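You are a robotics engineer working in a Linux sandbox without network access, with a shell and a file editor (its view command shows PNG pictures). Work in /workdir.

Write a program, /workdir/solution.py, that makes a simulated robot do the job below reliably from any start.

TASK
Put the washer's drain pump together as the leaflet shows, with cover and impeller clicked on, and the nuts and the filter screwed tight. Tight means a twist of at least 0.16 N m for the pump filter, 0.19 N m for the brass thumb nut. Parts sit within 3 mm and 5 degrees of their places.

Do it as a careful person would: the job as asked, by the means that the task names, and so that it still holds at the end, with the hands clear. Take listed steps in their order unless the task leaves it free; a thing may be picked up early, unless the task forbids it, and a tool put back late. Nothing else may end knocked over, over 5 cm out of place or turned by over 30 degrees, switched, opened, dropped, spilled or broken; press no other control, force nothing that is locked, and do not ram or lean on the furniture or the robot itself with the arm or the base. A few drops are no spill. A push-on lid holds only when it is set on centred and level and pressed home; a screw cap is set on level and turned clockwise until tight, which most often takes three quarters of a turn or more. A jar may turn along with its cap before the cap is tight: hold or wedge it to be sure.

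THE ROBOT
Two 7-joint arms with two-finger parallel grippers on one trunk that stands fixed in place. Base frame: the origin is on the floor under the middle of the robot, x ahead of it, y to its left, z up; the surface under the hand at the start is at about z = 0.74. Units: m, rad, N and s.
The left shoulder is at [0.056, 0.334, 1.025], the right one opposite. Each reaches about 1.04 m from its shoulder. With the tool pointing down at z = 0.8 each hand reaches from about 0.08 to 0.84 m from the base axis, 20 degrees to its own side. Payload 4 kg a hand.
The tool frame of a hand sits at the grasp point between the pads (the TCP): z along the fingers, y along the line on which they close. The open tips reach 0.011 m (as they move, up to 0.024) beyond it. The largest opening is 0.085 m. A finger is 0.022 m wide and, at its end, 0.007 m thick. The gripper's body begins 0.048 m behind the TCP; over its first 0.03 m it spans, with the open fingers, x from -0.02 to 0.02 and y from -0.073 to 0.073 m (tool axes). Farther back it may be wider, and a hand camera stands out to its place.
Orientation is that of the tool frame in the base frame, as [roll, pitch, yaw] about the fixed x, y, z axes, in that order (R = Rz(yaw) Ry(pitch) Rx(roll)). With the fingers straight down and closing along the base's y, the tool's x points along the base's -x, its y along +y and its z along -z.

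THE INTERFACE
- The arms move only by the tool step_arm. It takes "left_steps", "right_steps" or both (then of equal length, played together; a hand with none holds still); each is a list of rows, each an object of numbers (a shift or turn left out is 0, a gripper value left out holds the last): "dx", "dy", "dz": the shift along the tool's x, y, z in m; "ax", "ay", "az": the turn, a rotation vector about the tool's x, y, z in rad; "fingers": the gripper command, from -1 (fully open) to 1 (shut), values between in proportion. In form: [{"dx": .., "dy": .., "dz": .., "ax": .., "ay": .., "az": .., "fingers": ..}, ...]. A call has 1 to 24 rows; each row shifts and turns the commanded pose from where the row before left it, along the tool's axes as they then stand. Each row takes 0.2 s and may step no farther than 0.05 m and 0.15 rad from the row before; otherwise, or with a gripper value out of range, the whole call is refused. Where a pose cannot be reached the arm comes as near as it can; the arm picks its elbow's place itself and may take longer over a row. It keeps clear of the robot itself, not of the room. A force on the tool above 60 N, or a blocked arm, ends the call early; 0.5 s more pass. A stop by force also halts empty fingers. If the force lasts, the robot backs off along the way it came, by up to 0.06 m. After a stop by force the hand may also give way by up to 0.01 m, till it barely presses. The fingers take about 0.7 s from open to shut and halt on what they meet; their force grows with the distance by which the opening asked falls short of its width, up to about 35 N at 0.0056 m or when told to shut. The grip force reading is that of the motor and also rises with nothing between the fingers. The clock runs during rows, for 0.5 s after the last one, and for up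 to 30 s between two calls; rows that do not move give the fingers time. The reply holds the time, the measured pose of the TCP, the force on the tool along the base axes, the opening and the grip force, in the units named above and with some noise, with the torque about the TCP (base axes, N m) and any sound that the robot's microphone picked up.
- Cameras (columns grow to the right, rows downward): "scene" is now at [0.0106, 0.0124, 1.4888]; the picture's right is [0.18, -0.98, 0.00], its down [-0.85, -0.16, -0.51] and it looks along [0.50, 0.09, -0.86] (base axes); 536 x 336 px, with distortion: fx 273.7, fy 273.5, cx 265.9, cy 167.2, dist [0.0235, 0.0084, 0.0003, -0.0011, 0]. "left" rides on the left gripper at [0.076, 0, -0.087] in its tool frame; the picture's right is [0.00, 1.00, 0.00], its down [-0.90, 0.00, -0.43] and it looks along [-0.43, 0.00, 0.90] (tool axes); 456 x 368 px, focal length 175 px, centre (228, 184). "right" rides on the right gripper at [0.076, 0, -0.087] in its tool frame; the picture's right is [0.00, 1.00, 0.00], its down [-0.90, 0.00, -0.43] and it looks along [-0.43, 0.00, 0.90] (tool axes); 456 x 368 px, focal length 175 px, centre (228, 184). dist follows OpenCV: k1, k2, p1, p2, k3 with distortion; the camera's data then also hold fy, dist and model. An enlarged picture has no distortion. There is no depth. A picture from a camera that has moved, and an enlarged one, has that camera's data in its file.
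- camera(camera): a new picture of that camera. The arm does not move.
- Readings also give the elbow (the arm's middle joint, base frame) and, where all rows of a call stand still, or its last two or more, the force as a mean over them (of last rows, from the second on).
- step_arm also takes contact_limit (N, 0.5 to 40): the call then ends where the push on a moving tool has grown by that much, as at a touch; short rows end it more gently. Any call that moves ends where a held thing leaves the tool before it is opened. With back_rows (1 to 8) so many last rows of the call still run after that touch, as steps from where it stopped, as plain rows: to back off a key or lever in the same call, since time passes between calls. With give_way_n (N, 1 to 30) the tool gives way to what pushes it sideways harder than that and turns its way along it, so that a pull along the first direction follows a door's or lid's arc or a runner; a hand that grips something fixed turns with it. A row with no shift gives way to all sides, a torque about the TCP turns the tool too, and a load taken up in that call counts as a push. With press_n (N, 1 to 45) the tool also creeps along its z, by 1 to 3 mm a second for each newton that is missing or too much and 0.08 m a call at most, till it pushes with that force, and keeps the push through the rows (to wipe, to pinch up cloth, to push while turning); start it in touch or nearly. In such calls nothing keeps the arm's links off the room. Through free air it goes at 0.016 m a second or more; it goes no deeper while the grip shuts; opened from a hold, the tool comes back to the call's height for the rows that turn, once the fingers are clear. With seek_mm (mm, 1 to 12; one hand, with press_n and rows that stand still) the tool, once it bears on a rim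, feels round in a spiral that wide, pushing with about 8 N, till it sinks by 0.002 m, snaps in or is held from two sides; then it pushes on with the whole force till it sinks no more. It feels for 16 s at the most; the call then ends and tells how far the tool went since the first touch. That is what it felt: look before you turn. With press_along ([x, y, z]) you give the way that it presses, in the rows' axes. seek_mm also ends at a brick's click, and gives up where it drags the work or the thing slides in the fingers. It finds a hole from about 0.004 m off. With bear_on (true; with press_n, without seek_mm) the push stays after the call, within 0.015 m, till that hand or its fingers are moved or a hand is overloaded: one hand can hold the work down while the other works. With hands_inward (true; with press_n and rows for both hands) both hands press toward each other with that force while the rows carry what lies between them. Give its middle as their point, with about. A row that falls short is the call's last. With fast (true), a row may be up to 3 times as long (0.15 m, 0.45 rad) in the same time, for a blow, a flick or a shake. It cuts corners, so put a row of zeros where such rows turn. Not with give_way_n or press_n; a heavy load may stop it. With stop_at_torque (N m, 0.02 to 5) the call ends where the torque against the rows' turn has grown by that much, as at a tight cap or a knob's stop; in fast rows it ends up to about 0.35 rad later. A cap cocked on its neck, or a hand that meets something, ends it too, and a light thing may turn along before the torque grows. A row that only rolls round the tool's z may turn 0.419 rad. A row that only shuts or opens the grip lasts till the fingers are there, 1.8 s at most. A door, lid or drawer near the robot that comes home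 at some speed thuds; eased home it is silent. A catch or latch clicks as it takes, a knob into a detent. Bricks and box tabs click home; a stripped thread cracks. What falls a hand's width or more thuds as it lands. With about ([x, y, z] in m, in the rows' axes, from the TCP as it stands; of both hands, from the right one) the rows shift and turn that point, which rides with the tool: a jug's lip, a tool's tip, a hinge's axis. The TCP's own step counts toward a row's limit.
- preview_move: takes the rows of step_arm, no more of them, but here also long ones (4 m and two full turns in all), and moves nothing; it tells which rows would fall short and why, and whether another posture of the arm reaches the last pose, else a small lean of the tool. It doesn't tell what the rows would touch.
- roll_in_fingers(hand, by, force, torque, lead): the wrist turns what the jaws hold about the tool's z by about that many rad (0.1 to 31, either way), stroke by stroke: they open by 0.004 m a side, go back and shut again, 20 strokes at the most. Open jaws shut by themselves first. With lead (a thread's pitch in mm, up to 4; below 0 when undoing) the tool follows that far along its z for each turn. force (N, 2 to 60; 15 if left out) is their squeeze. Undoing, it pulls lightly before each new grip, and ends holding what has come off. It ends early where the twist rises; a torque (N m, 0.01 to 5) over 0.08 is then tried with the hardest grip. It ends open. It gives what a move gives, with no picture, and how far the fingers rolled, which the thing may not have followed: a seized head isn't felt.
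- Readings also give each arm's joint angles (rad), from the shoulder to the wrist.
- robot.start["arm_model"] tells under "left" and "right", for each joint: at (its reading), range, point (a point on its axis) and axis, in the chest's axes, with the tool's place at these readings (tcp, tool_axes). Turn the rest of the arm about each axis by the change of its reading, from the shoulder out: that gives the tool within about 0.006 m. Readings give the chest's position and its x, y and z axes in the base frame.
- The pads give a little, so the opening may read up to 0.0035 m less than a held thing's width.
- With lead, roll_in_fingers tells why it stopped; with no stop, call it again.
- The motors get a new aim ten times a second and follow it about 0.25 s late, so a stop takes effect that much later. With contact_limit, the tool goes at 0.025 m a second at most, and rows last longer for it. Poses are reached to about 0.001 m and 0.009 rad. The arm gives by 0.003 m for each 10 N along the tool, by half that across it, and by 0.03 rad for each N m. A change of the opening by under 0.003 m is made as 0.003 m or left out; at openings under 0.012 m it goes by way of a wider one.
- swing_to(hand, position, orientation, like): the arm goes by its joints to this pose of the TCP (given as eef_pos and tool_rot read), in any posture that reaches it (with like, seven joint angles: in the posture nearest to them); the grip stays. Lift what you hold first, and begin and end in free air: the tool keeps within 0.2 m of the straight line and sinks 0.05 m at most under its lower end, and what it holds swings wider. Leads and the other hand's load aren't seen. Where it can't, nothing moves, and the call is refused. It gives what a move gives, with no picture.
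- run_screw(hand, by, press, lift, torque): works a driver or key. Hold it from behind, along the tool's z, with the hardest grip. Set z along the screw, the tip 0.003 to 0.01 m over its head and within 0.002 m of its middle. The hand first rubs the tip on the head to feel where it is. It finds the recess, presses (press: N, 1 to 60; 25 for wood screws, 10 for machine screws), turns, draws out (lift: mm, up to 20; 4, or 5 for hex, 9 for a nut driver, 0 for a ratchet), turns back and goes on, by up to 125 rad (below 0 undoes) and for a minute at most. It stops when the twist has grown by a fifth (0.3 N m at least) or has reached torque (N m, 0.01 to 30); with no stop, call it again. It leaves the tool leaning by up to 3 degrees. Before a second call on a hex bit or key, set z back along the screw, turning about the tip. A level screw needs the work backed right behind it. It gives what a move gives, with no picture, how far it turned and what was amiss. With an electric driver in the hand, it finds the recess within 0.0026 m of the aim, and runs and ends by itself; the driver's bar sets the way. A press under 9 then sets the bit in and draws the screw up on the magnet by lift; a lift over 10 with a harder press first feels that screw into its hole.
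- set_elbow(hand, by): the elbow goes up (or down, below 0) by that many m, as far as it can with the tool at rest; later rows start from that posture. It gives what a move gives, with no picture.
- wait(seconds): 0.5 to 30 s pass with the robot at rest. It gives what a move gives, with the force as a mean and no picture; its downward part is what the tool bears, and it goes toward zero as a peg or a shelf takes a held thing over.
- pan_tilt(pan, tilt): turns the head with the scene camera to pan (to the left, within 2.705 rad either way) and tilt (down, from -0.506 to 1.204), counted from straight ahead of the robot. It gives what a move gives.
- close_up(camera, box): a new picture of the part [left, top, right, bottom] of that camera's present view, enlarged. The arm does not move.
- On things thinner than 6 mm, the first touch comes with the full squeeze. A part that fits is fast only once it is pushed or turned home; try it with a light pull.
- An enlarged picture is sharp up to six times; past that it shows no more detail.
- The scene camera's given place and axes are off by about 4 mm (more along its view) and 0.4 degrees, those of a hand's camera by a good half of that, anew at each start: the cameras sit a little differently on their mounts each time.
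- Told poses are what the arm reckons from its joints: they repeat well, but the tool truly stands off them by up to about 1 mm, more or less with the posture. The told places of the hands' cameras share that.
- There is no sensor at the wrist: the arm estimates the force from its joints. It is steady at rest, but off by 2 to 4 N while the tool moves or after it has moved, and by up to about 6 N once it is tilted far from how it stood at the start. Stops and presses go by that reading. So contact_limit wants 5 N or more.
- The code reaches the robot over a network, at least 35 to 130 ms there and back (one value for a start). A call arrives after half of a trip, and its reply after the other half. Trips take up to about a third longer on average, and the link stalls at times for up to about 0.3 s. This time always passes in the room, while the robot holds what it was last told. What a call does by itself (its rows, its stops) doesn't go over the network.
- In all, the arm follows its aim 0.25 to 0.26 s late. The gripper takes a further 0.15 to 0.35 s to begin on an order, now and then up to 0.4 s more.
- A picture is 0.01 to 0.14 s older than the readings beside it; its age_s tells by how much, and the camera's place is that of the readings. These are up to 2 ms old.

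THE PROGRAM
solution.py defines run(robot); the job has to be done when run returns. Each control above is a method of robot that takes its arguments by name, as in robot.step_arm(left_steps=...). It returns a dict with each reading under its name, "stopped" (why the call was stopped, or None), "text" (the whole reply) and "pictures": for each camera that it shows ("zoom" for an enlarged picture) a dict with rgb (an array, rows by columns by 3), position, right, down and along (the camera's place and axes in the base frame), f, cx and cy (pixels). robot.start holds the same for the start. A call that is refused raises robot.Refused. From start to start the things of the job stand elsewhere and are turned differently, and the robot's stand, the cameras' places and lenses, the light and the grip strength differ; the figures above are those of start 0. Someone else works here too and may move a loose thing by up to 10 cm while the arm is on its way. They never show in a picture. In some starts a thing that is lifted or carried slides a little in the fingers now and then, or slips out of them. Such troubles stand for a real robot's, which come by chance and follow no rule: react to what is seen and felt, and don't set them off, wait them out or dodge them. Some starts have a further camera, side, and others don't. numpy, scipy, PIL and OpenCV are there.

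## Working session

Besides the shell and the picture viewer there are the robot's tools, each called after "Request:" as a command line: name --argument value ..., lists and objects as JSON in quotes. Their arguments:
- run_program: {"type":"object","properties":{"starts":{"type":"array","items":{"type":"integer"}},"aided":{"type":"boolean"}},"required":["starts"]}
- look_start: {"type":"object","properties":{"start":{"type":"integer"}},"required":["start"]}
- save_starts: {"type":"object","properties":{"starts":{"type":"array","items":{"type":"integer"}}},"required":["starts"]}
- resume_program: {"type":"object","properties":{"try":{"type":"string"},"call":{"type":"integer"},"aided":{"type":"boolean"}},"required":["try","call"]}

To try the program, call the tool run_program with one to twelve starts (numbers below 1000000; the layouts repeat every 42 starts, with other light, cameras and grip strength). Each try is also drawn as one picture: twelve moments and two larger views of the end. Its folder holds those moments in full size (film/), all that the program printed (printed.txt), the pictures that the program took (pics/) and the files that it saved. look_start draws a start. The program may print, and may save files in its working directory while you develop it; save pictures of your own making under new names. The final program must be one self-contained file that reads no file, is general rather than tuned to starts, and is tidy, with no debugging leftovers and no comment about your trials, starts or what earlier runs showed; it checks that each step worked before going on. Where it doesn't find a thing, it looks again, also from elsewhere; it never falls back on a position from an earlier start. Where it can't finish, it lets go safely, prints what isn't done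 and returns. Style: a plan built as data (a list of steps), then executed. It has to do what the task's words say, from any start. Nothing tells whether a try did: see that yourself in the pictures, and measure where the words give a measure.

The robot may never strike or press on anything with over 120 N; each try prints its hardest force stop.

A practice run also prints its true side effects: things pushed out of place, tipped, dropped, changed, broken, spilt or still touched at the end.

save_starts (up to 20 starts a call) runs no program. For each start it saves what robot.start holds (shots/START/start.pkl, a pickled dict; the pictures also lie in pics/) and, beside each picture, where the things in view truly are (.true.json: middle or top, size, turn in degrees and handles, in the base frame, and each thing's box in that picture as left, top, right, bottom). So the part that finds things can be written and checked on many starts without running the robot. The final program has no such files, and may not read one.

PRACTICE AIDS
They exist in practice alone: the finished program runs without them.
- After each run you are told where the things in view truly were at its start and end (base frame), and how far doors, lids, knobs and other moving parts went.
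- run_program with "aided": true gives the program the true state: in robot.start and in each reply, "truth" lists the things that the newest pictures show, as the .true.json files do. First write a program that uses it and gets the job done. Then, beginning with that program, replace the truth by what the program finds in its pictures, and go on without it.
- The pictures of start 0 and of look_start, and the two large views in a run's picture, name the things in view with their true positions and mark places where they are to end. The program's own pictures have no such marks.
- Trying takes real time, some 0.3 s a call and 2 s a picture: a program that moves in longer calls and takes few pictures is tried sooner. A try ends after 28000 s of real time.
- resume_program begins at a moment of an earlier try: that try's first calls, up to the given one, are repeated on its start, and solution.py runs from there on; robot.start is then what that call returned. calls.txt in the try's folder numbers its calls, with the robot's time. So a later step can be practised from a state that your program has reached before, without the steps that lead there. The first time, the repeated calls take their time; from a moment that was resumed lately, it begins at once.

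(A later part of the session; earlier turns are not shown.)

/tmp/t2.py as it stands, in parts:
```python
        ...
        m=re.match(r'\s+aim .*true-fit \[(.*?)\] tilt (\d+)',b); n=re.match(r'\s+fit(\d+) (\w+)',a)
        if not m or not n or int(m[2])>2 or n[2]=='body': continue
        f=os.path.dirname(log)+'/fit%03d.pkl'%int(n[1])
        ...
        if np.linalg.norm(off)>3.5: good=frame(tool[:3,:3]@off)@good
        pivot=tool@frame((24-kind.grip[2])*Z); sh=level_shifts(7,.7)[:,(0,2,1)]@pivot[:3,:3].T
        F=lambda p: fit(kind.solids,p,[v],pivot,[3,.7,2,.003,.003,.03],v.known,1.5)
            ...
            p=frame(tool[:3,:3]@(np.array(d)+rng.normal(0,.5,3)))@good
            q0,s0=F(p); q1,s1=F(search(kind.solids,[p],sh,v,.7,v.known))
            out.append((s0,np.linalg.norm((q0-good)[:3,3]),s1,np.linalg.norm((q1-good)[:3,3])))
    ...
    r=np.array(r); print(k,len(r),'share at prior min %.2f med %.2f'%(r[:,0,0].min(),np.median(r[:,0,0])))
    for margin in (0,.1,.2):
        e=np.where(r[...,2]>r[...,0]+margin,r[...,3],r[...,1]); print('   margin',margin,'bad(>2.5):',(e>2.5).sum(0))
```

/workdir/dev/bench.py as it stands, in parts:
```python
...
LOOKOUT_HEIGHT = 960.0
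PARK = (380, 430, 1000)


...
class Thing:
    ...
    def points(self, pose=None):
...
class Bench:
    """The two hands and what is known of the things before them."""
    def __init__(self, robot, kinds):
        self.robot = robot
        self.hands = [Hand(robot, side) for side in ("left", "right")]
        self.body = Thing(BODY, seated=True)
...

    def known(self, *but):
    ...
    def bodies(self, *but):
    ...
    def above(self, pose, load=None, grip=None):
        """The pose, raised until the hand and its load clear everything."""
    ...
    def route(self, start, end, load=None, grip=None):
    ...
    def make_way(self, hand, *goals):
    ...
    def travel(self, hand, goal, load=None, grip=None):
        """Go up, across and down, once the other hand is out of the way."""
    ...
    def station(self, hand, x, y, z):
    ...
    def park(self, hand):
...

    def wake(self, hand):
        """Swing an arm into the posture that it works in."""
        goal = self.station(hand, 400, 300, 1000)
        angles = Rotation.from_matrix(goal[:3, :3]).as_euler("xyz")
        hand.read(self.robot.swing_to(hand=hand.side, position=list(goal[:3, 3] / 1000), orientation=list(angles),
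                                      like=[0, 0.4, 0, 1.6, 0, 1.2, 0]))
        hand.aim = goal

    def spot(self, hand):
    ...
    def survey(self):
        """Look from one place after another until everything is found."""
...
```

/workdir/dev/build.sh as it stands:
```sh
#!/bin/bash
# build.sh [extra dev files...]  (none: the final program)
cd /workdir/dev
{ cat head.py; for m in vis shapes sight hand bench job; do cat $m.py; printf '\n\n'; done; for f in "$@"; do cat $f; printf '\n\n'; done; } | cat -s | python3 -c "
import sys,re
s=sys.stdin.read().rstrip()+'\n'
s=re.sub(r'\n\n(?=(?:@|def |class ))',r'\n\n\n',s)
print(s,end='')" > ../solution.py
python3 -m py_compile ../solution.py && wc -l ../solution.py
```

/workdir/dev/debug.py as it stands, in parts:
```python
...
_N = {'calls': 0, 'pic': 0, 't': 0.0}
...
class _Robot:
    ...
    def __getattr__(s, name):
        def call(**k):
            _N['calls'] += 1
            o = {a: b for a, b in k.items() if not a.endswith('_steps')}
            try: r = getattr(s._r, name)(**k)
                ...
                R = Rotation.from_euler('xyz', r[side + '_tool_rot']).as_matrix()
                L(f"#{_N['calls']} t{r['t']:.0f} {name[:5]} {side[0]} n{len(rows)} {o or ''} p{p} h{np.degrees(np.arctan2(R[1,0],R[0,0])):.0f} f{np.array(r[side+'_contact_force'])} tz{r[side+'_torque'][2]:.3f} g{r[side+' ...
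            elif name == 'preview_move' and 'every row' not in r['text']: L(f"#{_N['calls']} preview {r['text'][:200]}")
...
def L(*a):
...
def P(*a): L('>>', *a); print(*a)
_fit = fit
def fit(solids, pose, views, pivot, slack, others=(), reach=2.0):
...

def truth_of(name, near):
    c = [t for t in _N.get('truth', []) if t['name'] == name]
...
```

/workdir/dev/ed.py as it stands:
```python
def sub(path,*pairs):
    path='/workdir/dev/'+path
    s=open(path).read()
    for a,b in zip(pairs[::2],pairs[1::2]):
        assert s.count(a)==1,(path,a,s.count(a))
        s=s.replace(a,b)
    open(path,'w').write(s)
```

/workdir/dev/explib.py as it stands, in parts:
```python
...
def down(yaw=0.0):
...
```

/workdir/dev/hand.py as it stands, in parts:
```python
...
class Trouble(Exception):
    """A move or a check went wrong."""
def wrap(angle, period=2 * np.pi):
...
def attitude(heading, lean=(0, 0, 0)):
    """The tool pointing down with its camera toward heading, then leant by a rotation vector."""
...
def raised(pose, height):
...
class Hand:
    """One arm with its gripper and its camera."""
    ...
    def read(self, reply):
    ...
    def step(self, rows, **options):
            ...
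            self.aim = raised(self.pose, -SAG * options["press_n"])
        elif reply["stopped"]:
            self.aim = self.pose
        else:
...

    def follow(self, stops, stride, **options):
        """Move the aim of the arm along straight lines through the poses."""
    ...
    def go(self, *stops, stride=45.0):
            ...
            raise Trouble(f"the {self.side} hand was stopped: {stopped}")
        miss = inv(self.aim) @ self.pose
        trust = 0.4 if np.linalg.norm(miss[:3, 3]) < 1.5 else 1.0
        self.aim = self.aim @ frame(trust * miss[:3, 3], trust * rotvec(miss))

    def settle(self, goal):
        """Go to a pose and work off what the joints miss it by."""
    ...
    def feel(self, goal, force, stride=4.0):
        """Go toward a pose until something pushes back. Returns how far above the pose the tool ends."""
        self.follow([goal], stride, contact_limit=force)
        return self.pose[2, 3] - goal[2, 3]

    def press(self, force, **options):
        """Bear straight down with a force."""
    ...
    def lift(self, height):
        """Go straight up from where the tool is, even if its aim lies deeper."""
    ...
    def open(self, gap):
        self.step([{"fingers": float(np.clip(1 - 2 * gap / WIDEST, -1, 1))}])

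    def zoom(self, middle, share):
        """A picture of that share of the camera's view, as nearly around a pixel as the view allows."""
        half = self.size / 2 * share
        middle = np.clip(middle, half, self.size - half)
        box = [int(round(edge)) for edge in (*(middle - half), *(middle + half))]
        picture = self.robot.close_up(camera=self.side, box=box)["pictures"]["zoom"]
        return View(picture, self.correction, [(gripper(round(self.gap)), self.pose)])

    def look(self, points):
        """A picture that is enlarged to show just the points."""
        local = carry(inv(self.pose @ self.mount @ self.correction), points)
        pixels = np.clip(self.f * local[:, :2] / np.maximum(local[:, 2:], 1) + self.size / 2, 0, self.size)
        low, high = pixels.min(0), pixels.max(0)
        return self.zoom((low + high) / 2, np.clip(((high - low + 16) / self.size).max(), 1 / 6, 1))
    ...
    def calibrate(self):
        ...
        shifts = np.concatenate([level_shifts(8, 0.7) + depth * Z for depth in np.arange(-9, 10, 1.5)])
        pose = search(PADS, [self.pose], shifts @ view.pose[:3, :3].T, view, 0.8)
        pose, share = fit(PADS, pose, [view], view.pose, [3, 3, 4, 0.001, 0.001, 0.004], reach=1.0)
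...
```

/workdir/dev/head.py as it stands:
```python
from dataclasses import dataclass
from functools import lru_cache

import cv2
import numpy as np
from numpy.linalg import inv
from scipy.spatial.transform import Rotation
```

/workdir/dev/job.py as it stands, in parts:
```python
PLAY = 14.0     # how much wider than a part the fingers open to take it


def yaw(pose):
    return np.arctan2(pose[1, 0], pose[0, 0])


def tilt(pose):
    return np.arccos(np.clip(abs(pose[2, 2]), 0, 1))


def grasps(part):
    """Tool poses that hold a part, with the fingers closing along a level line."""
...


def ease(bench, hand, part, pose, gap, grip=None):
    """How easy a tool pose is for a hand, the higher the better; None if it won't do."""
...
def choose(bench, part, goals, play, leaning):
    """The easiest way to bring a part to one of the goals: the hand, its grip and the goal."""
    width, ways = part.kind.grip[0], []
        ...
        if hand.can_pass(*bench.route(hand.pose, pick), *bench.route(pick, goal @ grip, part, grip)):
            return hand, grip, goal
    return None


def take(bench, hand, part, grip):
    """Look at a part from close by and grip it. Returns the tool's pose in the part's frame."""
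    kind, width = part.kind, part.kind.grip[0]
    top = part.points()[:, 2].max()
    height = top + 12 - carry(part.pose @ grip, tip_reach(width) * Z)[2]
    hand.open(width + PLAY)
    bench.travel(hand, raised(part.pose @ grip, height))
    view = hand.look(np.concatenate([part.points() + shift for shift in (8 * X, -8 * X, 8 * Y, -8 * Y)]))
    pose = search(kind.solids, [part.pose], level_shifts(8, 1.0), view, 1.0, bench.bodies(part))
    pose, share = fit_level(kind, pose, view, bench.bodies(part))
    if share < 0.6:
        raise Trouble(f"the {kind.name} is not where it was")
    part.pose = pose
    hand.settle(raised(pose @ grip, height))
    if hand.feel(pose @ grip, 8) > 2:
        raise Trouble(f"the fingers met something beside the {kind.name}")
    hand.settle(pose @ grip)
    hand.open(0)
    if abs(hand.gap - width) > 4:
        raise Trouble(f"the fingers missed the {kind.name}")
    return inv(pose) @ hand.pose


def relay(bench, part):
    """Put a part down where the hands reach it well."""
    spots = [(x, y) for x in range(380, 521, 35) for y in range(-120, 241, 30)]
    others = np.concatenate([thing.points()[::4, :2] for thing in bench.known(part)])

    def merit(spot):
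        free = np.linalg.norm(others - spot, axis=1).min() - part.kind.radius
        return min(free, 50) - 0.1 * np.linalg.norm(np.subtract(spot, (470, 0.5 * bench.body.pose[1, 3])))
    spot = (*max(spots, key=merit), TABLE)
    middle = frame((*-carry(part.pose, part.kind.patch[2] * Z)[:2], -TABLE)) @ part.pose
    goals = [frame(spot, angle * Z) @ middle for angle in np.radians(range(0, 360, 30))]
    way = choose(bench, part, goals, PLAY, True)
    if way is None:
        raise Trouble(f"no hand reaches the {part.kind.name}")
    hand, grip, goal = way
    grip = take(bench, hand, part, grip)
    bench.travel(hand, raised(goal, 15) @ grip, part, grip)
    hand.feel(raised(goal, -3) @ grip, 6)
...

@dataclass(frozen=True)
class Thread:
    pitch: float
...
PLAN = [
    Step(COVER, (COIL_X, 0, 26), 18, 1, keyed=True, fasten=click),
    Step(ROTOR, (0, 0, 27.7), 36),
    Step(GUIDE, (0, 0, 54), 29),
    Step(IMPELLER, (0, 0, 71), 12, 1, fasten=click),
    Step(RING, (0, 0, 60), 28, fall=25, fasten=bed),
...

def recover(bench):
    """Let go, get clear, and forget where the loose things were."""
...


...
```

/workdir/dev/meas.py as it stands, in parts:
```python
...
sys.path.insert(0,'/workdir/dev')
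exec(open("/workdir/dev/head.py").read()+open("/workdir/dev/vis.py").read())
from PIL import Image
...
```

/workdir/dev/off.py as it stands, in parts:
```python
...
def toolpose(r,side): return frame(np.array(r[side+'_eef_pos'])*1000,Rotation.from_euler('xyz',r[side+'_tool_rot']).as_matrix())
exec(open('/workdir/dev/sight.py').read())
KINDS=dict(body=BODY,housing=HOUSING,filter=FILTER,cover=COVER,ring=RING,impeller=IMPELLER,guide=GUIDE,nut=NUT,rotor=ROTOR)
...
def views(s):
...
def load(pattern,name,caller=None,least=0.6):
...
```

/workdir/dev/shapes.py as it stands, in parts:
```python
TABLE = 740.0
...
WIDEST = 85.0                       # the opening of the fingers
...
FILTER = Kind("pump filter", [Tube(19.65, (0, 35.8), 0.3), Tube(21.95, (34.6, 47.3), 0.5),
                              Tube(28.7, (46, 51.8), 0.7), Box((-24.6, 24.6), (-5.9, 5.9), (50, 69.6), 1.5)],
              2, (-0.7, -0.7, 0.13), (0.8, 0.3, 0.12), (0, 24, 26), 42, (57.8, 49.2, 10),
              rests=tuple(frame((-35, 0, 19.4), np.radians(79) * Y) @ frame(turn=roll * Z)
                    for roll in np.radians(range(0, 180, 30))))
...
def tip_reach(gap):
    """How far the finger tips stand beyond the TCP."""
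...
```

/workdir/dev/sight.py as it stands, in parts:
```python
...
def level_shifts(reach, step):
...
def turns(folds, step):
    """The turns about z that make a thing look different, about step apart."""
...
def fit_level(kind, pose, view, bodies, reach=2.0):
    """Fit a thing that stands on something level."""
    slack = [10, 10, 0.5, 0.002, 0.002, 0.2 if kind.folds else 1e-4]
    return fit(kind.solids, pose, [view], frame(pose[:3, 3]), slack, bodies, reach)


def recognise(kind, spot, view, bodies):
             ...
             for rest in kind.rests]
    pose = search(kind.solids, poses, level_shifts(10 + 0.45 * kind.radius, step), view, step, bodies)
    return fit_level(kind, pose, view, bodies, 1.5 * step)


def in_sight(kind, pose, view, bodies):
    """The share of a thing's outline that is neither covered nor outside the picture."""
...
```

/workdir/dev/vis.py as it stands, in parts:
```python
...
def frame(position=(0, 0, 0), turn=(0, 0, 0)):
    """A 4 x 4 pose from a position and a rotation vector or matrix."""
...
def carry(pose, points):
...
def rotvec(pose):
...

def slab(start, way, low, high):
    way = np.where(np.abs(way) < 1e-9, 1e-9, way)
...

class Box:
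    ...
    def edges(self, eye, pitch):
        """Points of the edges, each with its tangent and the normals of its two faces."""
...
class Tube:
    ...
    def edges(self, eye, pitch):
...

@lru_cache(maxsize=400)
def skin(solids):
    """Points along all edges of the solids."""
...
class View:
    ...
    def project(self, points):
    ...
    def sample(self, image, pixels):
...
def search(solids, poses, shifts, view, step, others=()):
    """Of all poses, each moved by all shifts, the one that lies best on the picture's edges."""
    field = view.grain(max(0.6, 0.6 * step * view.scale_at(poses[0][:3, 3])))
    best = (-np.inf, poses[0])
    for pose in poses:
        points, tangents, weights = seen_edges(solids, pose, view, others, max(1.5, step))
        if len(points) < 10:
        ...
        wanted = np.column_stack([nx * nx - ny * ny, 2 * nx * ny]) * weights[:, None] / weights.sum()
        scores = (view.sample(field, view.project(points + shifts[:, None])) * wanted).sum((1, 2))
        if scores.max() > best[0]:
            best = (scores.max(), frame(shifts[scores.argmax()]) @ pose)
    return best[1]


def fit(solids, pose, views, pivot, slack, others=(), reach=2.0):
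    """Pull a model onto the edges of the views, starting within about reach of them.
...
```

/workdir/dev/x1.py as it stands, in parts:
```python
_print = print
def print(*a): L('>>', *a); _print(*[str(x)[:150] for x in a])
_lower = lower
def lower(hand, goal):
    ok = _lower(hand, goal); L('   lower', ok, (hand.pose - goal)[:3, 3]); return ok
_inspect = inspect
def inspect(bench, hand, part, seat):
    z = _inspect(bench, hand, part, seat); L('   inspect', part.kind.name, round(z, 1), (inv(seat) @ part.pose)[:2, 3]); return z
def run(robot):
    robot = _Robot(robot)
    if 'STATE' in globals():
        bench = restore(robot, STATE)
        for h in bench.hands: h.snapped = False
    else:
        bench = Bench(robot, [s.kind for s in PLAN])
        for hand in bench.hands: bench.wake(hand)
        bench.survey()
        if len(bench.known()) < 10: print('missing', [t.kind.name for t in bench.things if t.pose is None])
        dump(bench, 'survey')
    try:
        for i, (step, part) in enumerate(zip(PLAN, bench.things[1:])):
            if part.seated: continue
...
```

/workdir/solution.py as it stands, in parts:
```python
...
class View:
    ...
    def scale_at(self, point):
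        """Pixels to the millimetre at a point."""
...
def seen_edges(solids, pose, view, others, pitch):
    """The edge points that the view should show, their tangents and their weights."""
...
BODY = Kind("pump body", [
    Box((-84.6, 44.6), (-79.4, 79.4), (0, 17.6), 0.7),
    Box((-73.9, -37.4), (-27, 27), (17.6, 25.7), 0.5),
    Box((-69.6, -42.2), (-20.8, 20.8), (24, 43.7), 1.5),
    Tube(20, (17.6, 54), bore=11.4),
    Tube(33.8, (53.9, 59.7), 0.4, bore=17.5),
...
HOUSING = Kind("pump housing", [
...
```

```bash
cd /workdir/dev; cp -r . ../dev_bak_026; cat > /tmp/e.py <<'E'
exec(open('/workdir/dev/ed.py').read())
sub('head.py','from dataclasses import dataclass\n','from copy import copy\nfrom dataclasses import dataclass, replace\n')
sub('vis.py','''@lru_cache(maxsize=400)
def skin(''','''def shifted(solid, pose):
    twin = copy(solid)
    twin.at = pose @ solid.at
    return twin


@lru_cache(maxsize=400)
def skin(''',
'''    """Of all poses, each moved by all shifts, the one that lies best on the picture's edges."""''',
'''    """Of all poses, each moved by all shifts, a few unlike ones that lie best on the picture's edges."""''',
'''    best = (-np.inf, poses[0])
    for pose in poses:
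''','''    scores = np.full((len(poses), len(shifts)), -np.inf)
    for pose, row in zip(poses, scores):
''',
'''        scores = (view.sample(field, view.project(points + shifts[:, None])) * wanted).sum((1, 2))
        if scores.max() > best[0]:
            best = (scores.max(), frame(shifts[scores.argmax()]) @ pose)
    return best[1]
''','''        row[:] = (view.sample(field, view.project(points + shifts[:, None])) * wanted).sum((1, 2))
    found, least = [], 0.5 * scores.max()
    while not found or len(found) < 4 and scores.max() > least:
        pose, shift = (items[index] for items, index in zip((poses, shifts), divmod(scores.argmax(), len(shifts))))
        found.append(frame(shift) @ pose)
        alike = [np.linalg.norm(rotvec(inv(pose) @ other)) < 0.5 for other in poses]
        scores[np.ix_(alike, np.linalg.norm(shifts - shift, axis=1) < 4.5 * step)] = -np.inf
    return found
''')
open('/workdir/dev/vis.py','a').write('''

def best_fit(starts, fitter):
    """The best of the fits from several starting poses, the first if none is clearly better."""
    fits = [fitter(pose) for pose in starts]
    best = max(fits, key=lambda found: found[1])
    return best if best[1] > fits[0][1] + 0.03 else fits[0]
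''')
sub('sight.py','''    return fit(kind.solids, pose, [view], frame(pose[:3, 3]), slack, bodies, reach)
''','''    pose, share = fit(kind.solids, pose, [view], frame(pose[:3, 3]), slack, bodies, reach)
    if tilt(pose) > 0.5 and kind.folds:
        rolls = search(kind.solids, [pose @ turn for turn in turns(kind.folds, 0.1)], np.zeros((1, 3)), view, 1.0, bodies)
        pose, share = fit(kind.solids, rolls[0], [view], frame(pose[:3, 3]), slack, bodies, 1.0)
    return pose, share
''','''    pose = search(kind.solids, poses, level_shifts(10 + 0.45 * kind.radius, step), view, step, bodies)
    return fit_level(kind, pose, view, bodies, 1.5 * step)
''','''    starts = search(kind.solids, poses, level_shifts(10 + 0.45 * kind.radius, step), view, step, bodies)
    return best_fit(starts, lambda pose: fit_level(kind, pose, view, bodies, 1.5 * step))
''')
sub('vis.py','''def slab(''','''def yaw(pose):
    return np.arctan2(pose[1, 0], pose[0, 0])


def tilt(pose):
    return np.arccos(np.clip(abs(pose[2, 2]), 0, 1))


def slab(''')
sub('hand.py',"shifts @ view.pose[:3, :3].T, view, 0.8)","shifts @ view.pose[:3, :3].T, view, 0.8)[0]",
'''        elif reply["stopped"]:
''','''        elif reply["stopped"] or "out of reach" in reply["text"]:
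''',
'''        miss = inv(self.aim) @ self.pose
''','''        miss = inv(stops[-1]) @ self.pose
        if np.linalg.norm(miss[:3, 3]) > 30 or np.linalg.norm(rotvec(miss)) > 0.15:
            raise Trouble(f"the {self.side} hand did not get where it was to go")
        miss = inv(self.aim) @ self.pose
''',
'''Returns how far above the pose the tool ends."""
        self.follow([goal], stride, contact_limit=force)
        return self.pose[2, 3] - goal[2, 3]
''','''Returns how far above the pose that was."""
        stopped = self.follow([goal], stride, contact_limit=force)["stopped"]
        return self.pose[2, 3] - goal[2, 3] if stopped else 0.0
''',
'''        self.step([{"fingers": float(np.clip(1 - 2 * gap / WIDEST, -1, 1))}])
''','''        self.step([{"fingers": float(np.clip(1 - 2 * gap / WIDEST, -1, 1))}])

    def holds(self, width):
        return abs(self.gap - width) < 4

    def swing(self, goal):
        """Go to a pose by the joints, into the posture that the arm works in."""
        angles = Rotation.from_matrix(goal[:3, :3]).as_euler("xyz")
        try:
            self.read(self.robot.swing_to(hand=self.side, position=list(goal[:3, 3] / 1000), orientation=list(angles),
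                                          like=[0, 0.4, 0, 1.6, 0, 1.2, 0]))
        except self.robot.Refused as refusal:
            raise Trouble(f"a swing was refused: {refusal}")
        self.aim = self.pose
''')
sub('bench.py','''    def wake(self, hand):
        """Swing an arm into the posture that it works in."""
        goal = self.station(hand, 400, 300, 1000)
        angles = Rotation.from_matrix(goal[:3, :3]).as_euler("xyz")
        hand.read(self.robot.swing_to(hand=hand.side, position=list(goal[:3, 3] / 1000), orientation=list(angles),
                                      like=[0, 0.4, 0, 1.6, 0, 1.2, 0]))
        hand.aim = goal
''','''    def unwind(self, hand):
        """Draw a hand back and bring its arm into the working posture, which leaning the tool can undo."""
        goal = self.station(hand, *READY)
        self.make_way(hand, goal)
        hand.follow(self.route(hand.pose, frame(goal[:3, 3], hand.pose[:3, :3])), 45)
        hand.swing(goal)

    def absorb(self, part, seat):
        """Count a finished part as a piece of the pump."""
        body = self.body
        solids = [shifted(solid, inv(body.pose) @ seat) for solid in part.kind.solids]
        body.kind = replace(body.kind, solids=body.kind.solids + solids)
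        self.things.remove(part)
''',"PARK = (380, 430, 1000)\n","READY, PARK = (400, 300, 1000), (380, 430, 1000)\n",
'''        self.robot = robot
        self.hands''','''        self.hands''')
E
python3 /tmp/e.py
python3 - <<'E'
s=open('/workdir/dev/job.py').read()
a=s.index('def yaw(pose)'); b=s.index('def grasps(')
s=s[:a]+s[b:]
a=s.index('def take('); b=s.index('@dataclass(frozen=True)\nclass Thread')
new='''def take(bench, hand, part, grip):
    """Look at a part from close by and grip it. Returns the tool's pose in the part's frame."""
    kind, width, others = part.kind, part.kind.grip[0], bench.bodies(part)
    top = part.points()[:, 2].max()
    height = top + 12 - carry(part.pose @ grip, tip_reach(width) * Z)[2]
    hand.open(width + PLAY)
    bench.travel(hand, raised(part.pose @ grip, height))
    view = hand.look(np.concatenate([part.points() + shift for shift in (8 * X, -8 * X, 8 * Y, -8 * Y)]))
    starts = search(kind.solids, [part.pose], level_shifts(8, 1.0), view, 1.0, others)
    pose, share = best_fit(starts, lambda pose: fit_level(kind, pose, view, others))
    if share < 0.5:
        raise Trouble(f"the {kind.name} is not where it was")
    if tilt(pose) > 0.5:
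        grip = frame(turn=-yaw(inv(part.pose) @ pose) * Z) @ grip
    part.pose = pose
    hand.settle(raised(pose @ grip, height))
    if hand.feel(pose @ grip, 8) > 2:
        raise Trouble(f"the fingers met something beside the {kind.name}")
    hand.settle(pose @ grip)
    hand.open(0)
    if not hand.holds(width):
        raise Trouble(f"the fingers missed the {kind.name}")
    return inv(pose) @ hand.pose


def set_down(bench, hand, part, grip, goal):
    bench.travel(hand, raised(goal, 15) @ grip, part, grip)
    hand.feel(raised(goal, -3) @ grip, 6)
    part.pose = goal
    hand.open(part.kind.grip[0] + PLAY)
    hand.go(bench.above(hand.pose))


def relay(bench, part):
    """Put a part down where the hands reach it well."""
    spots = [(x, y) for x in range(380, 521, 35) for y in range(-120, 241, 30)]
    others = np.concatenate([thing.points()[::4, :2] for thing in bench.known(part)])

    def merit(spot):
        free = np.linalg.norm(others - spot, axis=1).min() - part.kind.radius
        return min(free, 50) - 0.1 * np.linalg.norm(np.subtract(spot, (470, 0.5 * bench.body.pose[1, 3])))
    spot = (*max(spots, key=merit), TABLE)
    middle = frame((*-carry(part.pose, part.kind.patch[2] * Z)[:2], -TABLE)) @ part.pose
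    goals = [frame(spot, angle * Z) @ middle for angle in np.radians(range(0, 360, 30))]
    way = choose(bench, part, goals, PLAY, True)
    if way is None:
        raise Trouble(f"no hand reaches the {part.kind.name}")
    hand, grip, goal = way
    roll = part.pose
    grip = take(bench, hand, part, grip)
    set_down(bench, hand, part, grip, goal @ frame(turn=yaw(inv(roll) @ part.pose) * Z))
    if tilt(hand.pose) > 0.1:
        bench.unwind(hand)


def seat_of(bench, step, pose):
    """The place of a part on the pump, turned as nearly like the pose as the part fits."""
    seat = bench.body.pose @ frame(step.seat)
    turn = yaw(inv(seat) @ pose)
    if step.keyed:
        turn -= wrap(turn, 2 * np.pi / step.kind.folds)
    return seat @ frame(turn=turn * Z)


def sight_pump(bench, hand):
    """Take the pump's place anew from this view, so that the camera's errors cancel."""
    body, others = bench.body, bench.bodies(bench.body)
    view = hand.look(carry(body.pose, [(x, y, z) for x in (-40, 36) for y in (-78, 78) for z in (45, 80)]))
    pose, share = best_fit([frame(shift) @ body.pose for shift in (0 * X, 2 * X, -2 * X, 2 * Y, -2 * Y)], lambda pose: fit(
        body.kind.solids, pose, [view], pose, [1.5, 1.5, 0.5, 0.002, 0.002, 0.01], others, 1.5))
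    if share > 0.4 and in_sight(body.kind, pose, view, others) > 0.15:
        body.pose = pose


def aim(bench, hand, part, step, grip):
    """Look at the pump and the held part. Returns the grip and the seat as they are seen."""
    kind, others = part.kind, bench.bodies(part)
    part.pose = hand.pose @ inv(grip)
    sight_pump(bench, hand)
    view = hand.look(np.concatenate([part.points() + shift for shift in (5 * Z, -5 * Z)]))
    pivot = hand.pose @ frame((tip_reach(hand.gap) - kind.grip[2]) * Z)
    slides = search(kind.solids, [part.pose], level_shifts(9, 0.7)[:, (0, 2, 1)] @ pivot[:3, :3].T, view, 0.7, others)
    pose, share = best_fit([part.pose, *slides], lambda pose: fit(
        kind.solids, pose, [view], pivot, [3, 0.7, 2, 0.003, 0.003, 0.03], others, 1.5))
    if share < 0.4 or not hand.holds(kind.grip[0]):
        raise Trouble(f"the {kind.name} is not seen in the fingers")
    part.pose = pose
    return inv(pose) @ hand.pose, seat_of(bench, step, pose)


def lower(hand, goal):
    """Push a held part down to a pose, feeling round for the way in where it bears too early."""
    target = goal
    for _ in range(2):
        if hand.feel(raised(target, -2), 8, 3) < 4.5:
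            return True
        hand.press(12, seek_mm=3)
        *aside, height = (hand.pose - goal)[:3, 3]
        if np.linalg.norm(aside) > 6 or height < -4:
            return False
        if height < 3.5:
            return True
        target = frame((*aside, 0)) @ goal
    return False


def insert(bench, hand, part, step, grip, seat):
    """Carry a held part over its seat and push it in."""
    bench.travel(hand, raised(seat, step.entry + 6) @ grip, part, grip)
    for _ in range(3):
        for _ in range(3):
            grip, seat = aim(bench, hand, part, step, grip)
            hand.settle(raised(seat, step.entry + 4) @ grip)
            if np.linalg.norm((seat - part.pose)[:2, 3]) < 2:
                break
        if lower(hand, raised(seat, step.proud + step.fall) @ grip):
            part.pose = raised(seat, step.proud)
            return
        hand.lift((raised(seat, step.entry + 6) @ grip - hand.pose)[2, 3])
    raise Trouble(f"the {part.kind.name} does not go in")


def place(bench, part, step):
    """Bring a part to its seat and let go of it. Returns the hand that did it."""
    folds = step.kind.folds if step.keyed else 24
    seats = [bench.body.pose @ frame(step.seat, 2 * np.pi * index / folds * Z) for index in range(folds)]
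    for _ in range(3):
        way = choose(bench, part, [raised(seat, step.proud + step.fall) for seat in seats], 8, part.kind is FILTER)
        if way:
            break
        relay(bench, part)
    else:
        raise Trouble(f"no hand brings the {part.kind.name} to the pump")
    hand, grip, goal = way
    grip = take(bench, hand, part, grip)
    origin = part.pose
    for each in bench.hands:
        each.snapped = False
    try:
        insert(bench, hand, part, step, grip, seat_of(bench, step, goal @ way[1] @ inv(grip)))
    except Trouble:
        if hand.holds(part.kind.grip[0]):
            set_down(bench, hand, part, grip, origin)
        raise
    hand.open(part.kind.grip[0] + 8)
    part.seated = True
    hand.lift(30)
    return hand


def inspect(bench, hand, part, step):
    """Look for a part on the pump. Returns how far above its seat it is, or None if it is not seen."""
    kind, others, seat = part.kind, bench.bodies(part), seat_of(bench, step, part.pose)
    expected = raised(seat, (part.pose - seat)[2, 3])
    view = hand.look(np.concatenate([part.points(expected) + shift for shift in (8 * Z, -3 * Z)]))
    angles = turns(kind.folds, 0.99 * np.pi if step.keyed else 0.1)
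    shifts = np.concatenate([level_shifts(2.2, 0.7) + height * Z for height in np.arange(-8, 12, 0.7)])
    starts = search(kind.solids, [expected @ turn for turn in angles], shifts, view, 0.7, others)
    pose, share = best_fit([expected, *starts], lambda pose: fit(
        kind.solids, pose, [view], pose, [0.5, 0.5, 5, 0.01, 0.01, 0.1], others, 1.5))
    if share < 0.4:
        return None
    part.pose = pose
    return (pose - seat)[2, 3]


def visit(bench, part, gap):
    """Bring the hand that finds it easiest over a part on the pump, pointing down."""
    spot = (*part.pose[:2, 3], part.points()[:, 2].max() + tip_reach(gap) + 2)
    ways = []
    for hand in bench.hands:
        for pose in (frame(spot) @ attitude(heading) for heading in np.radians(range(0, 360, 30))):
            merit = ease(bench, hand, part, pose, gap)
            if merit is not None:
                ways.append((merit - np.linalg.norm(hand.pose[:3, 3] - spot) / 300, hand, pose))
    if not ways:
        raise Trouble(f"no hand gets over the {part.kind.name}")
    _, hand, pose = max(ways, key=lambda way: way[0])
    hand.open(gap)
    bench.travel(hand, raised(pose, 25))
    sight_pump(bench, hand)
    return hand


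def confirm(bench, part, step, hand=None):
    """See that a part rests on its seat, with a second look from elsewhere if the first leaves doubt."""
    for _ in range(2):
        height = inspect(bench, hand or visit(bench, part, 60), part, step)
        turn = yaw(inv(seat_of(bench, step, part.pose)) @ part.pose)
        if height is not None and -4.5 < height < step.proud + 4.5 + step.fall / 2 and abs(turn) < 0.2:
            return
        hand = None
    part.seated = False
    if height is None:
        part.pose = None
    raise Trouble(f"the {part.kind.name} is not seen to sit right")


def click(bench, part, step):
    """Press on the top of a part with the shut fingers until it snaps home."""
    hand = visit(bench, part, 0)
    seat = seat_of(bench, step, part.pose)
    top = frame((*seat[:2, 3], part.points(seat)[:, 2].max() + tip_reach(0)), hand.aim[:3, :3])
    hand.settle(raised(top, 12))
    hand.feel(raised(top, -6), 6, 3)
    for force in (28, 38, 45, 45):
        if any(each.snapped for each in bench.hands):
            break
        hand.press(force)
    hand.lift(30)
    if not any(each.snapped for each in bench.hands):
        raise Trouble(f"the {part.kind.name} did not click")


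def bed(bench, part, step):
    """Nudge a ring toward the middle, from changing sides, until it lies flat."""
    for turn in np.radians([-45, 45, 0, 90]):
        if np.linalg.norm((part.pose - seat_of(bench, step, part.pose))[:3, 3]) < 1.5:
            return
        hand = visit(bench, part, 72)
        outward = hand.angles(hand.pose)[2]
        beside = (frame(carry(seat_of(bench, step, part.pose), (tip_reach(55) + 2) * Z))
                  @ attitude(np.arctan2(outward[1], outward[0]) + turn))
        hand.settle(raised(beside, 35))
        hand.feel(beside, 6)
        hand.open(55)
        hand.open(72)
        hand.lift(30)
        confirm(bench, part, step, hand)
    if (part.pose - seat_of(bench, step, part.pose))[2, 3] > 2.5:
        part.seated = False
        raise Trouble(f"the {part.kind.name} does not lie flat")


def stroke(hand, thread, angle, guarded):
    """Grip, turn clockwise and let go. Returns the twist that the fingers were left with, and whether it ended early."""
    hand.open(0)
    if not hand.holds(thread.width):
        raise Trouble("the fingers missed what they were to turn")
    count = max(3, int(angle / thread.rate))
    row = {"az": angle / count, "dz": thread.pitch * angle / count / (2000 * np.pi)}
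    stopped = hand.step([row] * count, **({"stop_at_torque": 0.3} if guarded else {}))["stopped"]
    loaded = hand.torque[2]
    hand.open(thread.width + 9)
    return loaded - hand.torque[2], bool(stopped)


def is_tight(thread, twists):
    """One clearly high reading tells, or two that lie above the noise."""
    last, before = twists[-1], max(twists[:-1], default=0)
    return last > thread.tight + 0.15 or min(last, before) > thread.tight + 0.06


def screw(bench, part, step):
    """Run a part down in long strokes and tighten it in short ones."""
    thread, seat = step.thread, bench.body.pose @ frame(step.seat)

    def holding(heading, height):
        return frame(seat[:3, 3] + (height + thread.hold + tip_reach(thread.width)) * Z) @ attitude(heading)
    height, arcs = (part.pose - seat)[2, 3], []
    for hand in bench.hands:
        for middle in yaw(seat) + np.radians(thread.headings):
            eases = [ease(bench, hand, part, holding(middle + share * thread.sweep, height), thread.clear)
                     for share in (-0.5, 0, 0.5)]
            if None not in eases:
                arcs.append((min(eases), hand, hand.angles(holding(middle, height))[0]))
    if not arcs:
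        raise Trouble(f"no hand can turn the {part.kind.name}")
    _, hand, middle = max(arcs, key=lambda arc: arc[0])
    first, last = middle + thread.sweep / 2, middle - thread.sweep / 2
    hand.open(thread.clear)
    bench.travel(hand, holding(middle, height + 30))
    sight_pump(bench, hand)
    seat = bench.body.pose @ frame(step.seat)
    inspect(bench, hand, part, step)
    height = np.clip((part.pose - seat)[2, 3], 0, step.proud)
    heading = first - (first - yaw(part.pose)) % thread.period
    hand.go(holding(heading, height + 30))
    if hand.feel(holding(heading, height), 8) > 3:
        raise Trouble(f"the fingers met something beside the {part.kind.name}")
    # A stop by torque springs back and slackens the thread, so only the short strokes, which have none, count.
    gentle, twists, turned = 0, [], 0.0
    while not (twists and is_tight(thread, twists)):
        if turned > 2 * np.pi * (step.proud / thread.pitch + 2.5):
            raise Trouble(f"the {part.kind.name} does not get tight")
        if heading - last < (0.2 if gentle else 0.7):
            heading = first - (first - heading) % thread.period
            hand.open(thread.clear)
        hand.settle(holding(heading, height))
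        twist, stopped = stroke(hand, thread, 0.1 if gentle else min(heading - last, 24 * thread.rate), not gentle)
        twists = twists + [twist] if gentle else []
        gentle = 6 if stopped or twist > 0.15 else max(0, gentle - 1)
        angle = heading - hand.angles(hand.pose)[0]
        heading, turned = heading - angle, turned + max(angle, 0.2)
        height = max(0.0, height - thread.pitch * angle / (2 * np.pi))
    hand.open(thread.clear)
    hand.lift(30)
    part.pose = seat_of(bench, step, hand.pose)
    height = inspect(bench, hand, part, step)
    if height is None or height > 3.5:
        raise Trouble(f"the {part.kind.name} is not seen to be screwed home")


'''
s=s[:a]+new+s[b:]
a=s.index('def recover(')
s=s[:a]+'''def let_go(bench, hand):
    """Open a hand a little and take it straight up, clear of everything."""
    if hand.gap < WIDEST - 5:
        hand.open(hand.gap + 12)
    hand.follow([bench.above(hand.pose)], 45)


def recover(bench):
    """Get clear, and forget where the things on the table were."""
    for hand in sorted(bench.hands, key=lambda hand: hand.pose[2, 3]):
        let_go(bench, hand)
        bench.unwind(hand)
    for thing in bench.known():
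        if not thing.seated and thing.points()[:, 2].min() < TABLE + 10:
            thing.pose = None


def attempt(bench, part, step):
    """Do what is left of a step."""
    if part.seated:
        confirm(bench, part, step)
    else:
        if part.pose is None or bench.body.pose is None:
            bench.survey()
        for thing in (bench.body, part):
            if thing.pose is None:
                raise Trouble(f"the {thing.kind.name} is nowhere to be seen")
        hand = place(bench, part, step)
        confirm(bench, part, step, hand)
        if tilt(hand.pose) > 0.1:
            bench.unwind(hand)
    if step.fasten:
        step.fasten(bench, part, step)
    bench.absorb(part, seat_of(bench, step, part.pose))


def carry_out(bench, part, step):
    """Do one step of the plan, taking it up anew where it goes wrong."""
    for _ in range(ATTEMPTS):
        try:
            return attempt(bench, part, step)
        except Trouble as trouble:
            print(f"Once more, as {trouble}.")
            recover(bench)
    raise Trouble(f"the {part.kind.name} could not be fitted")


def run(robot):
    bench = Bench(robot, [step.kind for step in PLAN])
    try:
        for hand in bench.hands:
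            hand.swing(bench.station(hand, *READY))
        for step, part in zip(PLAN, bench.things[1:]):
            carry_out(bench, part, step)
        print("The pump is put together.")
    except Trouble as trouble:
        print(f"Stopped, as {trouble}. Not done: {', '.join(part.kind.name for part in bench.things[1:])}.")
    for hand in bench.hands:
        try:
            let_go(bench, hand)
            bench.park(hand)
        except Trouble as trouble:
            print(f"Not parked, as {trouble}.")
'''
s=s.replace('PLAY = 14.0     # how much wider than a part the fingers open to take it\n','PLAY = 14.0     # how much wider than a part the fingers open to take it\nATTEMPTS = 6    # at each step\n')
open('/workdir/dev/job.py','w').write(s)
E
```

```text
(no output)
```

```bash
cd /workdir/dev; cat > /tmp/e.py <<'E'
exec(open('/workdir/dev/ed.py').read())
sub('job.py','''the hand, its grip and the goal."""''','''the hand, its grip and its last pose."""''',
"            return hand, grip, goal\n","            return hand, grip, goal @ grip\n",
'''    hand, grip, goal = way
    roll = part.pose
    grip = take(bench, hand, part, grip)
    set_down(bench, hand, part, grip, goal @ frame(turn=yaw(inv(roll) @ part.pose) * Z))
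''','''    hand, grip, last = way
    grip = take(bench, hand, part, grip)
    set_down(bench, hand, part, grip, last @ inv(grip))
''',
'''    hand, grip, goal = way
    grip = take(bench, hand, part, grip)
    origin''','''    hand, grip, last = way
    grip = take(bench, hand, part, grip)
    origin''',
"seat_of(bench, step, goal @ way[1] @ inv(grip))","seat_of(bench, step, last @ inv(grip))",
'''    except Trouble:
        if hand.holds(part.kind.grip[0]):''','''    except Trouble:
        part.pose = None
        if hand.holds(part.kind.grip[0]):''',
'''    if share < 0.5:
        raise Trouble(f"the {kind.name} is not where''','''    if share < 0.5:
        part.pose = None
        raise Trouble(f"the {kind.name} is not where''',
"np.arange(-8, 12, 0.7)","np.arange(-8, 12 + step.fall, 0.7)")
sub('hand.py','''            if reply["stopped"]:
                break
''','''            short = reply["stopped"] or "out of reach" in reply["text"]
            if short:
                break
''','''        elif reply["stopped"] or "out of reach" in reply["text"]:
''','''        elif short:
''')
s=open('/workdir/dev/debug.py').read()
a=s.index('_fit = fit'); b=s.index('def truth_of')
s=s[:a]+'''_fit, _best, _FITS = fit, best_fit, {}
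def _name(S): return next((k.name.split()[-1] for k in (COVER, ROTOR, GUIDE, IMPELLER, RING, HOUSING, NUT, FILTER) if k.solids is S), 'body' if len(S) > 12 else 'other')
def fit(solids, pose, views, pivot, slack, others=(), reach=2.0):
    now, share = _fit(solids, pose, views, pivot, slack, others, reach)
    _FITS[id(now)] = (now, solids, views[0], others)
    if solids is PADS: L(f"   pads {share:.2f} {(now - pose)[:3, 3]}")
    return now, share
def best_fit(starts, fitter):
    t0 = time.process_time(); got = []
    now, share = _best(starts, lambda p: got.append(fitter(p)) or got[-1])
    _, solids, v, others = _FITS[id(now)]; _FITS.clear()
    name = _name(solids); _N['pic'] += 1; caller = sys._getframe(1).f_code.co_name
    L(f"   fit{_N['pic']} {name} share {share:.2f} at {now[:3,3]-(0,0,740)} rot {np.degrees(rotvec(now))} moved {(now - starts[0])[:3,3]} {caller} {[int(100 * g[1]) for g in got]} {time.process_time() - t0:.1f}s")
    im = cv2.resize(v.rgb.astype(np.uint8), None, fx=1.5, fy=1.5, interpolation=cv2.INTER_CUBIC)
    pts, _, w = seen_edges(solids, now, v, others, max(0.8, 5 / v.scale_at(now[:3, 3])))
    for (a, b), k in zip((v.project(pts) + 0.5) * 1.5 - 0.5, w):
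        cv2.circle(im, (int(round(a)), int(round(b))), 1, (255, 0, 255) if k == 1 else (0, 120, 255), -1)
    cv2.imwrite(f"fit{_N['pic']:03d}_{name}.jpg", im[..., ::-1])
    tool = v.covers[0][1] if v.covers else None
    pickle.dump(dict(name=name, start=starts[0], pose=now, share=share, png=cv2.imencode('.png', v.rgb.astype(np.uint8))[1], cam=v.pose, f=v.f, centre=v.centre, tool=tool,
                     gap=2 * v.covers[0][0][1].low[1] if v.covers else 85, others=[(_name(S), p) for S, p in others], absorbed=list(_ABS), caller=caller), open(f"fit{_N['pic']:03d}.pkl", 'wb'))
    return now, share
_ABS = []; _absorb = Bench.absorb
def _absorbing(bench, part, seat):
    _ABS.append(inv(bench.body.pose) @ seat); _absorb(bench, part, seat); dump(bench, f'done{len(_ABS) - 1}')
Bench.absorb = _absorbing
def dump(bench, tag):
    d = dict(things=[(t.pose, t.seated) for t in bench.things], absorbed=list(_ABS),
             hands=[{k: v for k, v in vars(h).items() if k != 'robot'} for h in bench.hands])
    open(f"state_{tag}.txt", 'w').write(base64.b64encode(pickle.dumps(d)).decode())
    L(f"STATE {tag} after call {_N['calls']}")
def restore(robot, text):
    d = pickle.loads(base64.b64decode(text))
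    bench = Bench.__new__(Bench)
    bench.body = Thing(BODY, d['things'][0][0], True); bench.things = [bench.body] + [Thing(s.kind) for s in PLAN]
    for seat in d['absorbed']: _ABS.append(seat); _absorb(bench, bench.things[1], bench.body.pose @ seat)
    for t, (p, s) in zip(bench.things, d['things']): t.pose, t.seated = p, s
    bench.hands = []
    for h in d['hands']:
        H = Hand.__new__(Hand); vars(H).update(h); H.robot = robot; bench.hands.append(H)
    return bench

'''+s[b:]
s=s.replace("g{r[side+'_finger_gap']*1000:.1f}/{r[side+'_gripper_force']:.0f} ","g{r[side+'_finger_gap']*1000:.1f}/{r[side+'_gripper_force']:.0f} j{np.array(r[side+'_joint angles'])[[2,4,5,6]]} ").replace("if not a.endswith('_steps')}","if not a.endswith('_steps') and a not in ('press_along', 'like', 'position', 'orientation', 'hand')}")
open('/workdir/dev/debug.py','w').write(s)
open('/workdir/dev/x1.py','w').write('''_print = print
def print(*a): L('>>', *a); _print(*[str(x)[:130] for x in a])
_lower = lower
def lower(hand, goal):
    ok = _lower(hand, goal); L('   lower', ok, (hand.pose - goal)[:3, 3]); return ok
_inspect = inspect
def inspect(bench, hand, part, step):
    z = _inspect(bench, hand, part, step); L('   inspect', part.kind.name, z if z is None else round(z, 1), (part.pose - seat_of(bench, step, part.pose))[:2, 3]); return z
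_tight = is_tight
def is_tight(thread, twists):
    ok = _tight(thread, twists)
    if ok: L('   tight', np.round(100 * np.array(twists)))
    return ok
_run = run
def run(robot):
    robot = _Robot(robot)
    if 'STATE' not in globals(): return _run(robot)
    bench = restore(robot, STATE)
    for step, part in zip(PLAN[len(_ABS):], bench.things[1:]): carry_out(bench, part, step)
    for hand in bench.hands: bench.park(hand)
''')
E
python3 /tmp/e.py; ./build.sh debug.py x1.py; python3 -m pyflakes ../solution.py 2>/dev/null | head; nproc
```

```text
1394 ../solution.py
2
```

```bash
cd /workdir/dev; head -12 meas.py | cut -c1-160; sed -i 's/q0,s0=F(p); q1,s1=F(search(kind.solids,\[p\],sh,v,.7,v.known))/q0,s0=F(p); q1,s1=best_fit([p,*search(kind.solids,[p],sh,v,.7,v.known)],F)/; s/for margin in (0,.1,.2)/for margin in (0,)/; s/level_shifts(7,/level_shifts(9,/' /tmp/t2.py; sed -i "s/if not m or not n or/if not m or not n or n[2] not in ('rotor','ring') or/" /tmp/t2.py; time python3 /tmp/t2.py; python3 - <<'E'
import pickle,numpy as np
np.set_printoptions(precision=2,suppress=True,linewidth=170)
r=np.array(pickle.load(open('/tmp/inhand.pkl','rb'))['rotor']); print(r[...,2:].reshape(len(r),-1))
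E
```

```text
import sys,pickle,json,glob
sys.path.insert(0,'/workdir/dev')
exec(open("/workdir/dev/head.py").read()+open("/workdir/dev/vis.py").read())
from PIL import Image
from scipy.optimize import least_squares
def lv(n,run='006_start0'):
    return View(pickle.load(open(f'/workdir/runs/{run}/v_{n}.pkl','rb'))['pic'])
def lp(path):
    d=json.load(open(path.replace('.png','.json'))); d['rgb']=np.array(Image.open(path).convert('RGB')); return View(d)
def tri(obs):
    A=[];b=[]
    for v,uv in obs:
rotor 18 share at prior min 0.54 med 0.79
   margin 0 bad(>2.5): [4 5 5 6]
ring 11 share at prior min 0.87 med 0.90
   margin 0 bad(>2.5): [0 0 0 0]
[[ 0.84  0.12  0.84  0.1   0.84  0.1   0.84  0.22]
 [ 0.79  0.92  0.8   0.93  0.79  0.95  0.79  0.86]
 [ 0.81  0.08  0.8   0.43  0.81  0.02  0.82  0.16]
 [ 0.82  0.17  0.82  0.23  0.79  0.15  0.8   1.24]
 [ 0.58  3.16  0.64  1.87  0.47  7.92  0.62  2.67]
 [ 0.66  1.92  0.66  1.62  0.66  1.72  0.45  4.59]
 [ 0.69  1.71  0.7   1.73  0.69  1.71  0.66  2.89]
 [ 0.72  6.26  0.74  5.91  0.75  5.13  0.74  6.39]
 [ 0.79  1.95  0.78  2.56  0.79  1.81  0.79  2.4 ]
 [ 0.82  1.37  0.82  1.06  0.73  1.8   0.82  1.19]
 [ 0.75  1.73  0.75  1.58  0.74  1.48  0.75  1.58]
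 [ 0.68  1.7   0.69  1.71  0.74  2.42  0.66  1.73]
 [ 0.74  2.53  0.79  2.94  0.74  4.18  0.79  1.89]
 [ 0.87  1.68  0.74  4.48  0.87  1.81  0.74  4.92]
 [ 0.67  3.74  0.86  3.22  0.86  3.62  0.77 13.46]
 [ 0.78  0.29  0.83  0.17  0.79  0.46  0.79  0.26]
 [ 0.82  0.04  0.81  0.69  0.82  0.08  0.82  0.05]
 [ 0.81  0.16  0.81  0.36  0.46 10.38  0.79  2.31]]
real	0m31.894s
user	0m31.822s
sys	0m0.204s
```

```bash
cd /workdir/dev; sed -i 's/if share < 0.4 or not hand.holds/if share < 0.48 or not hand.holds/' job.py; ./build.sh debug.py x1.py
```

```text
1394 ../solution.py
```

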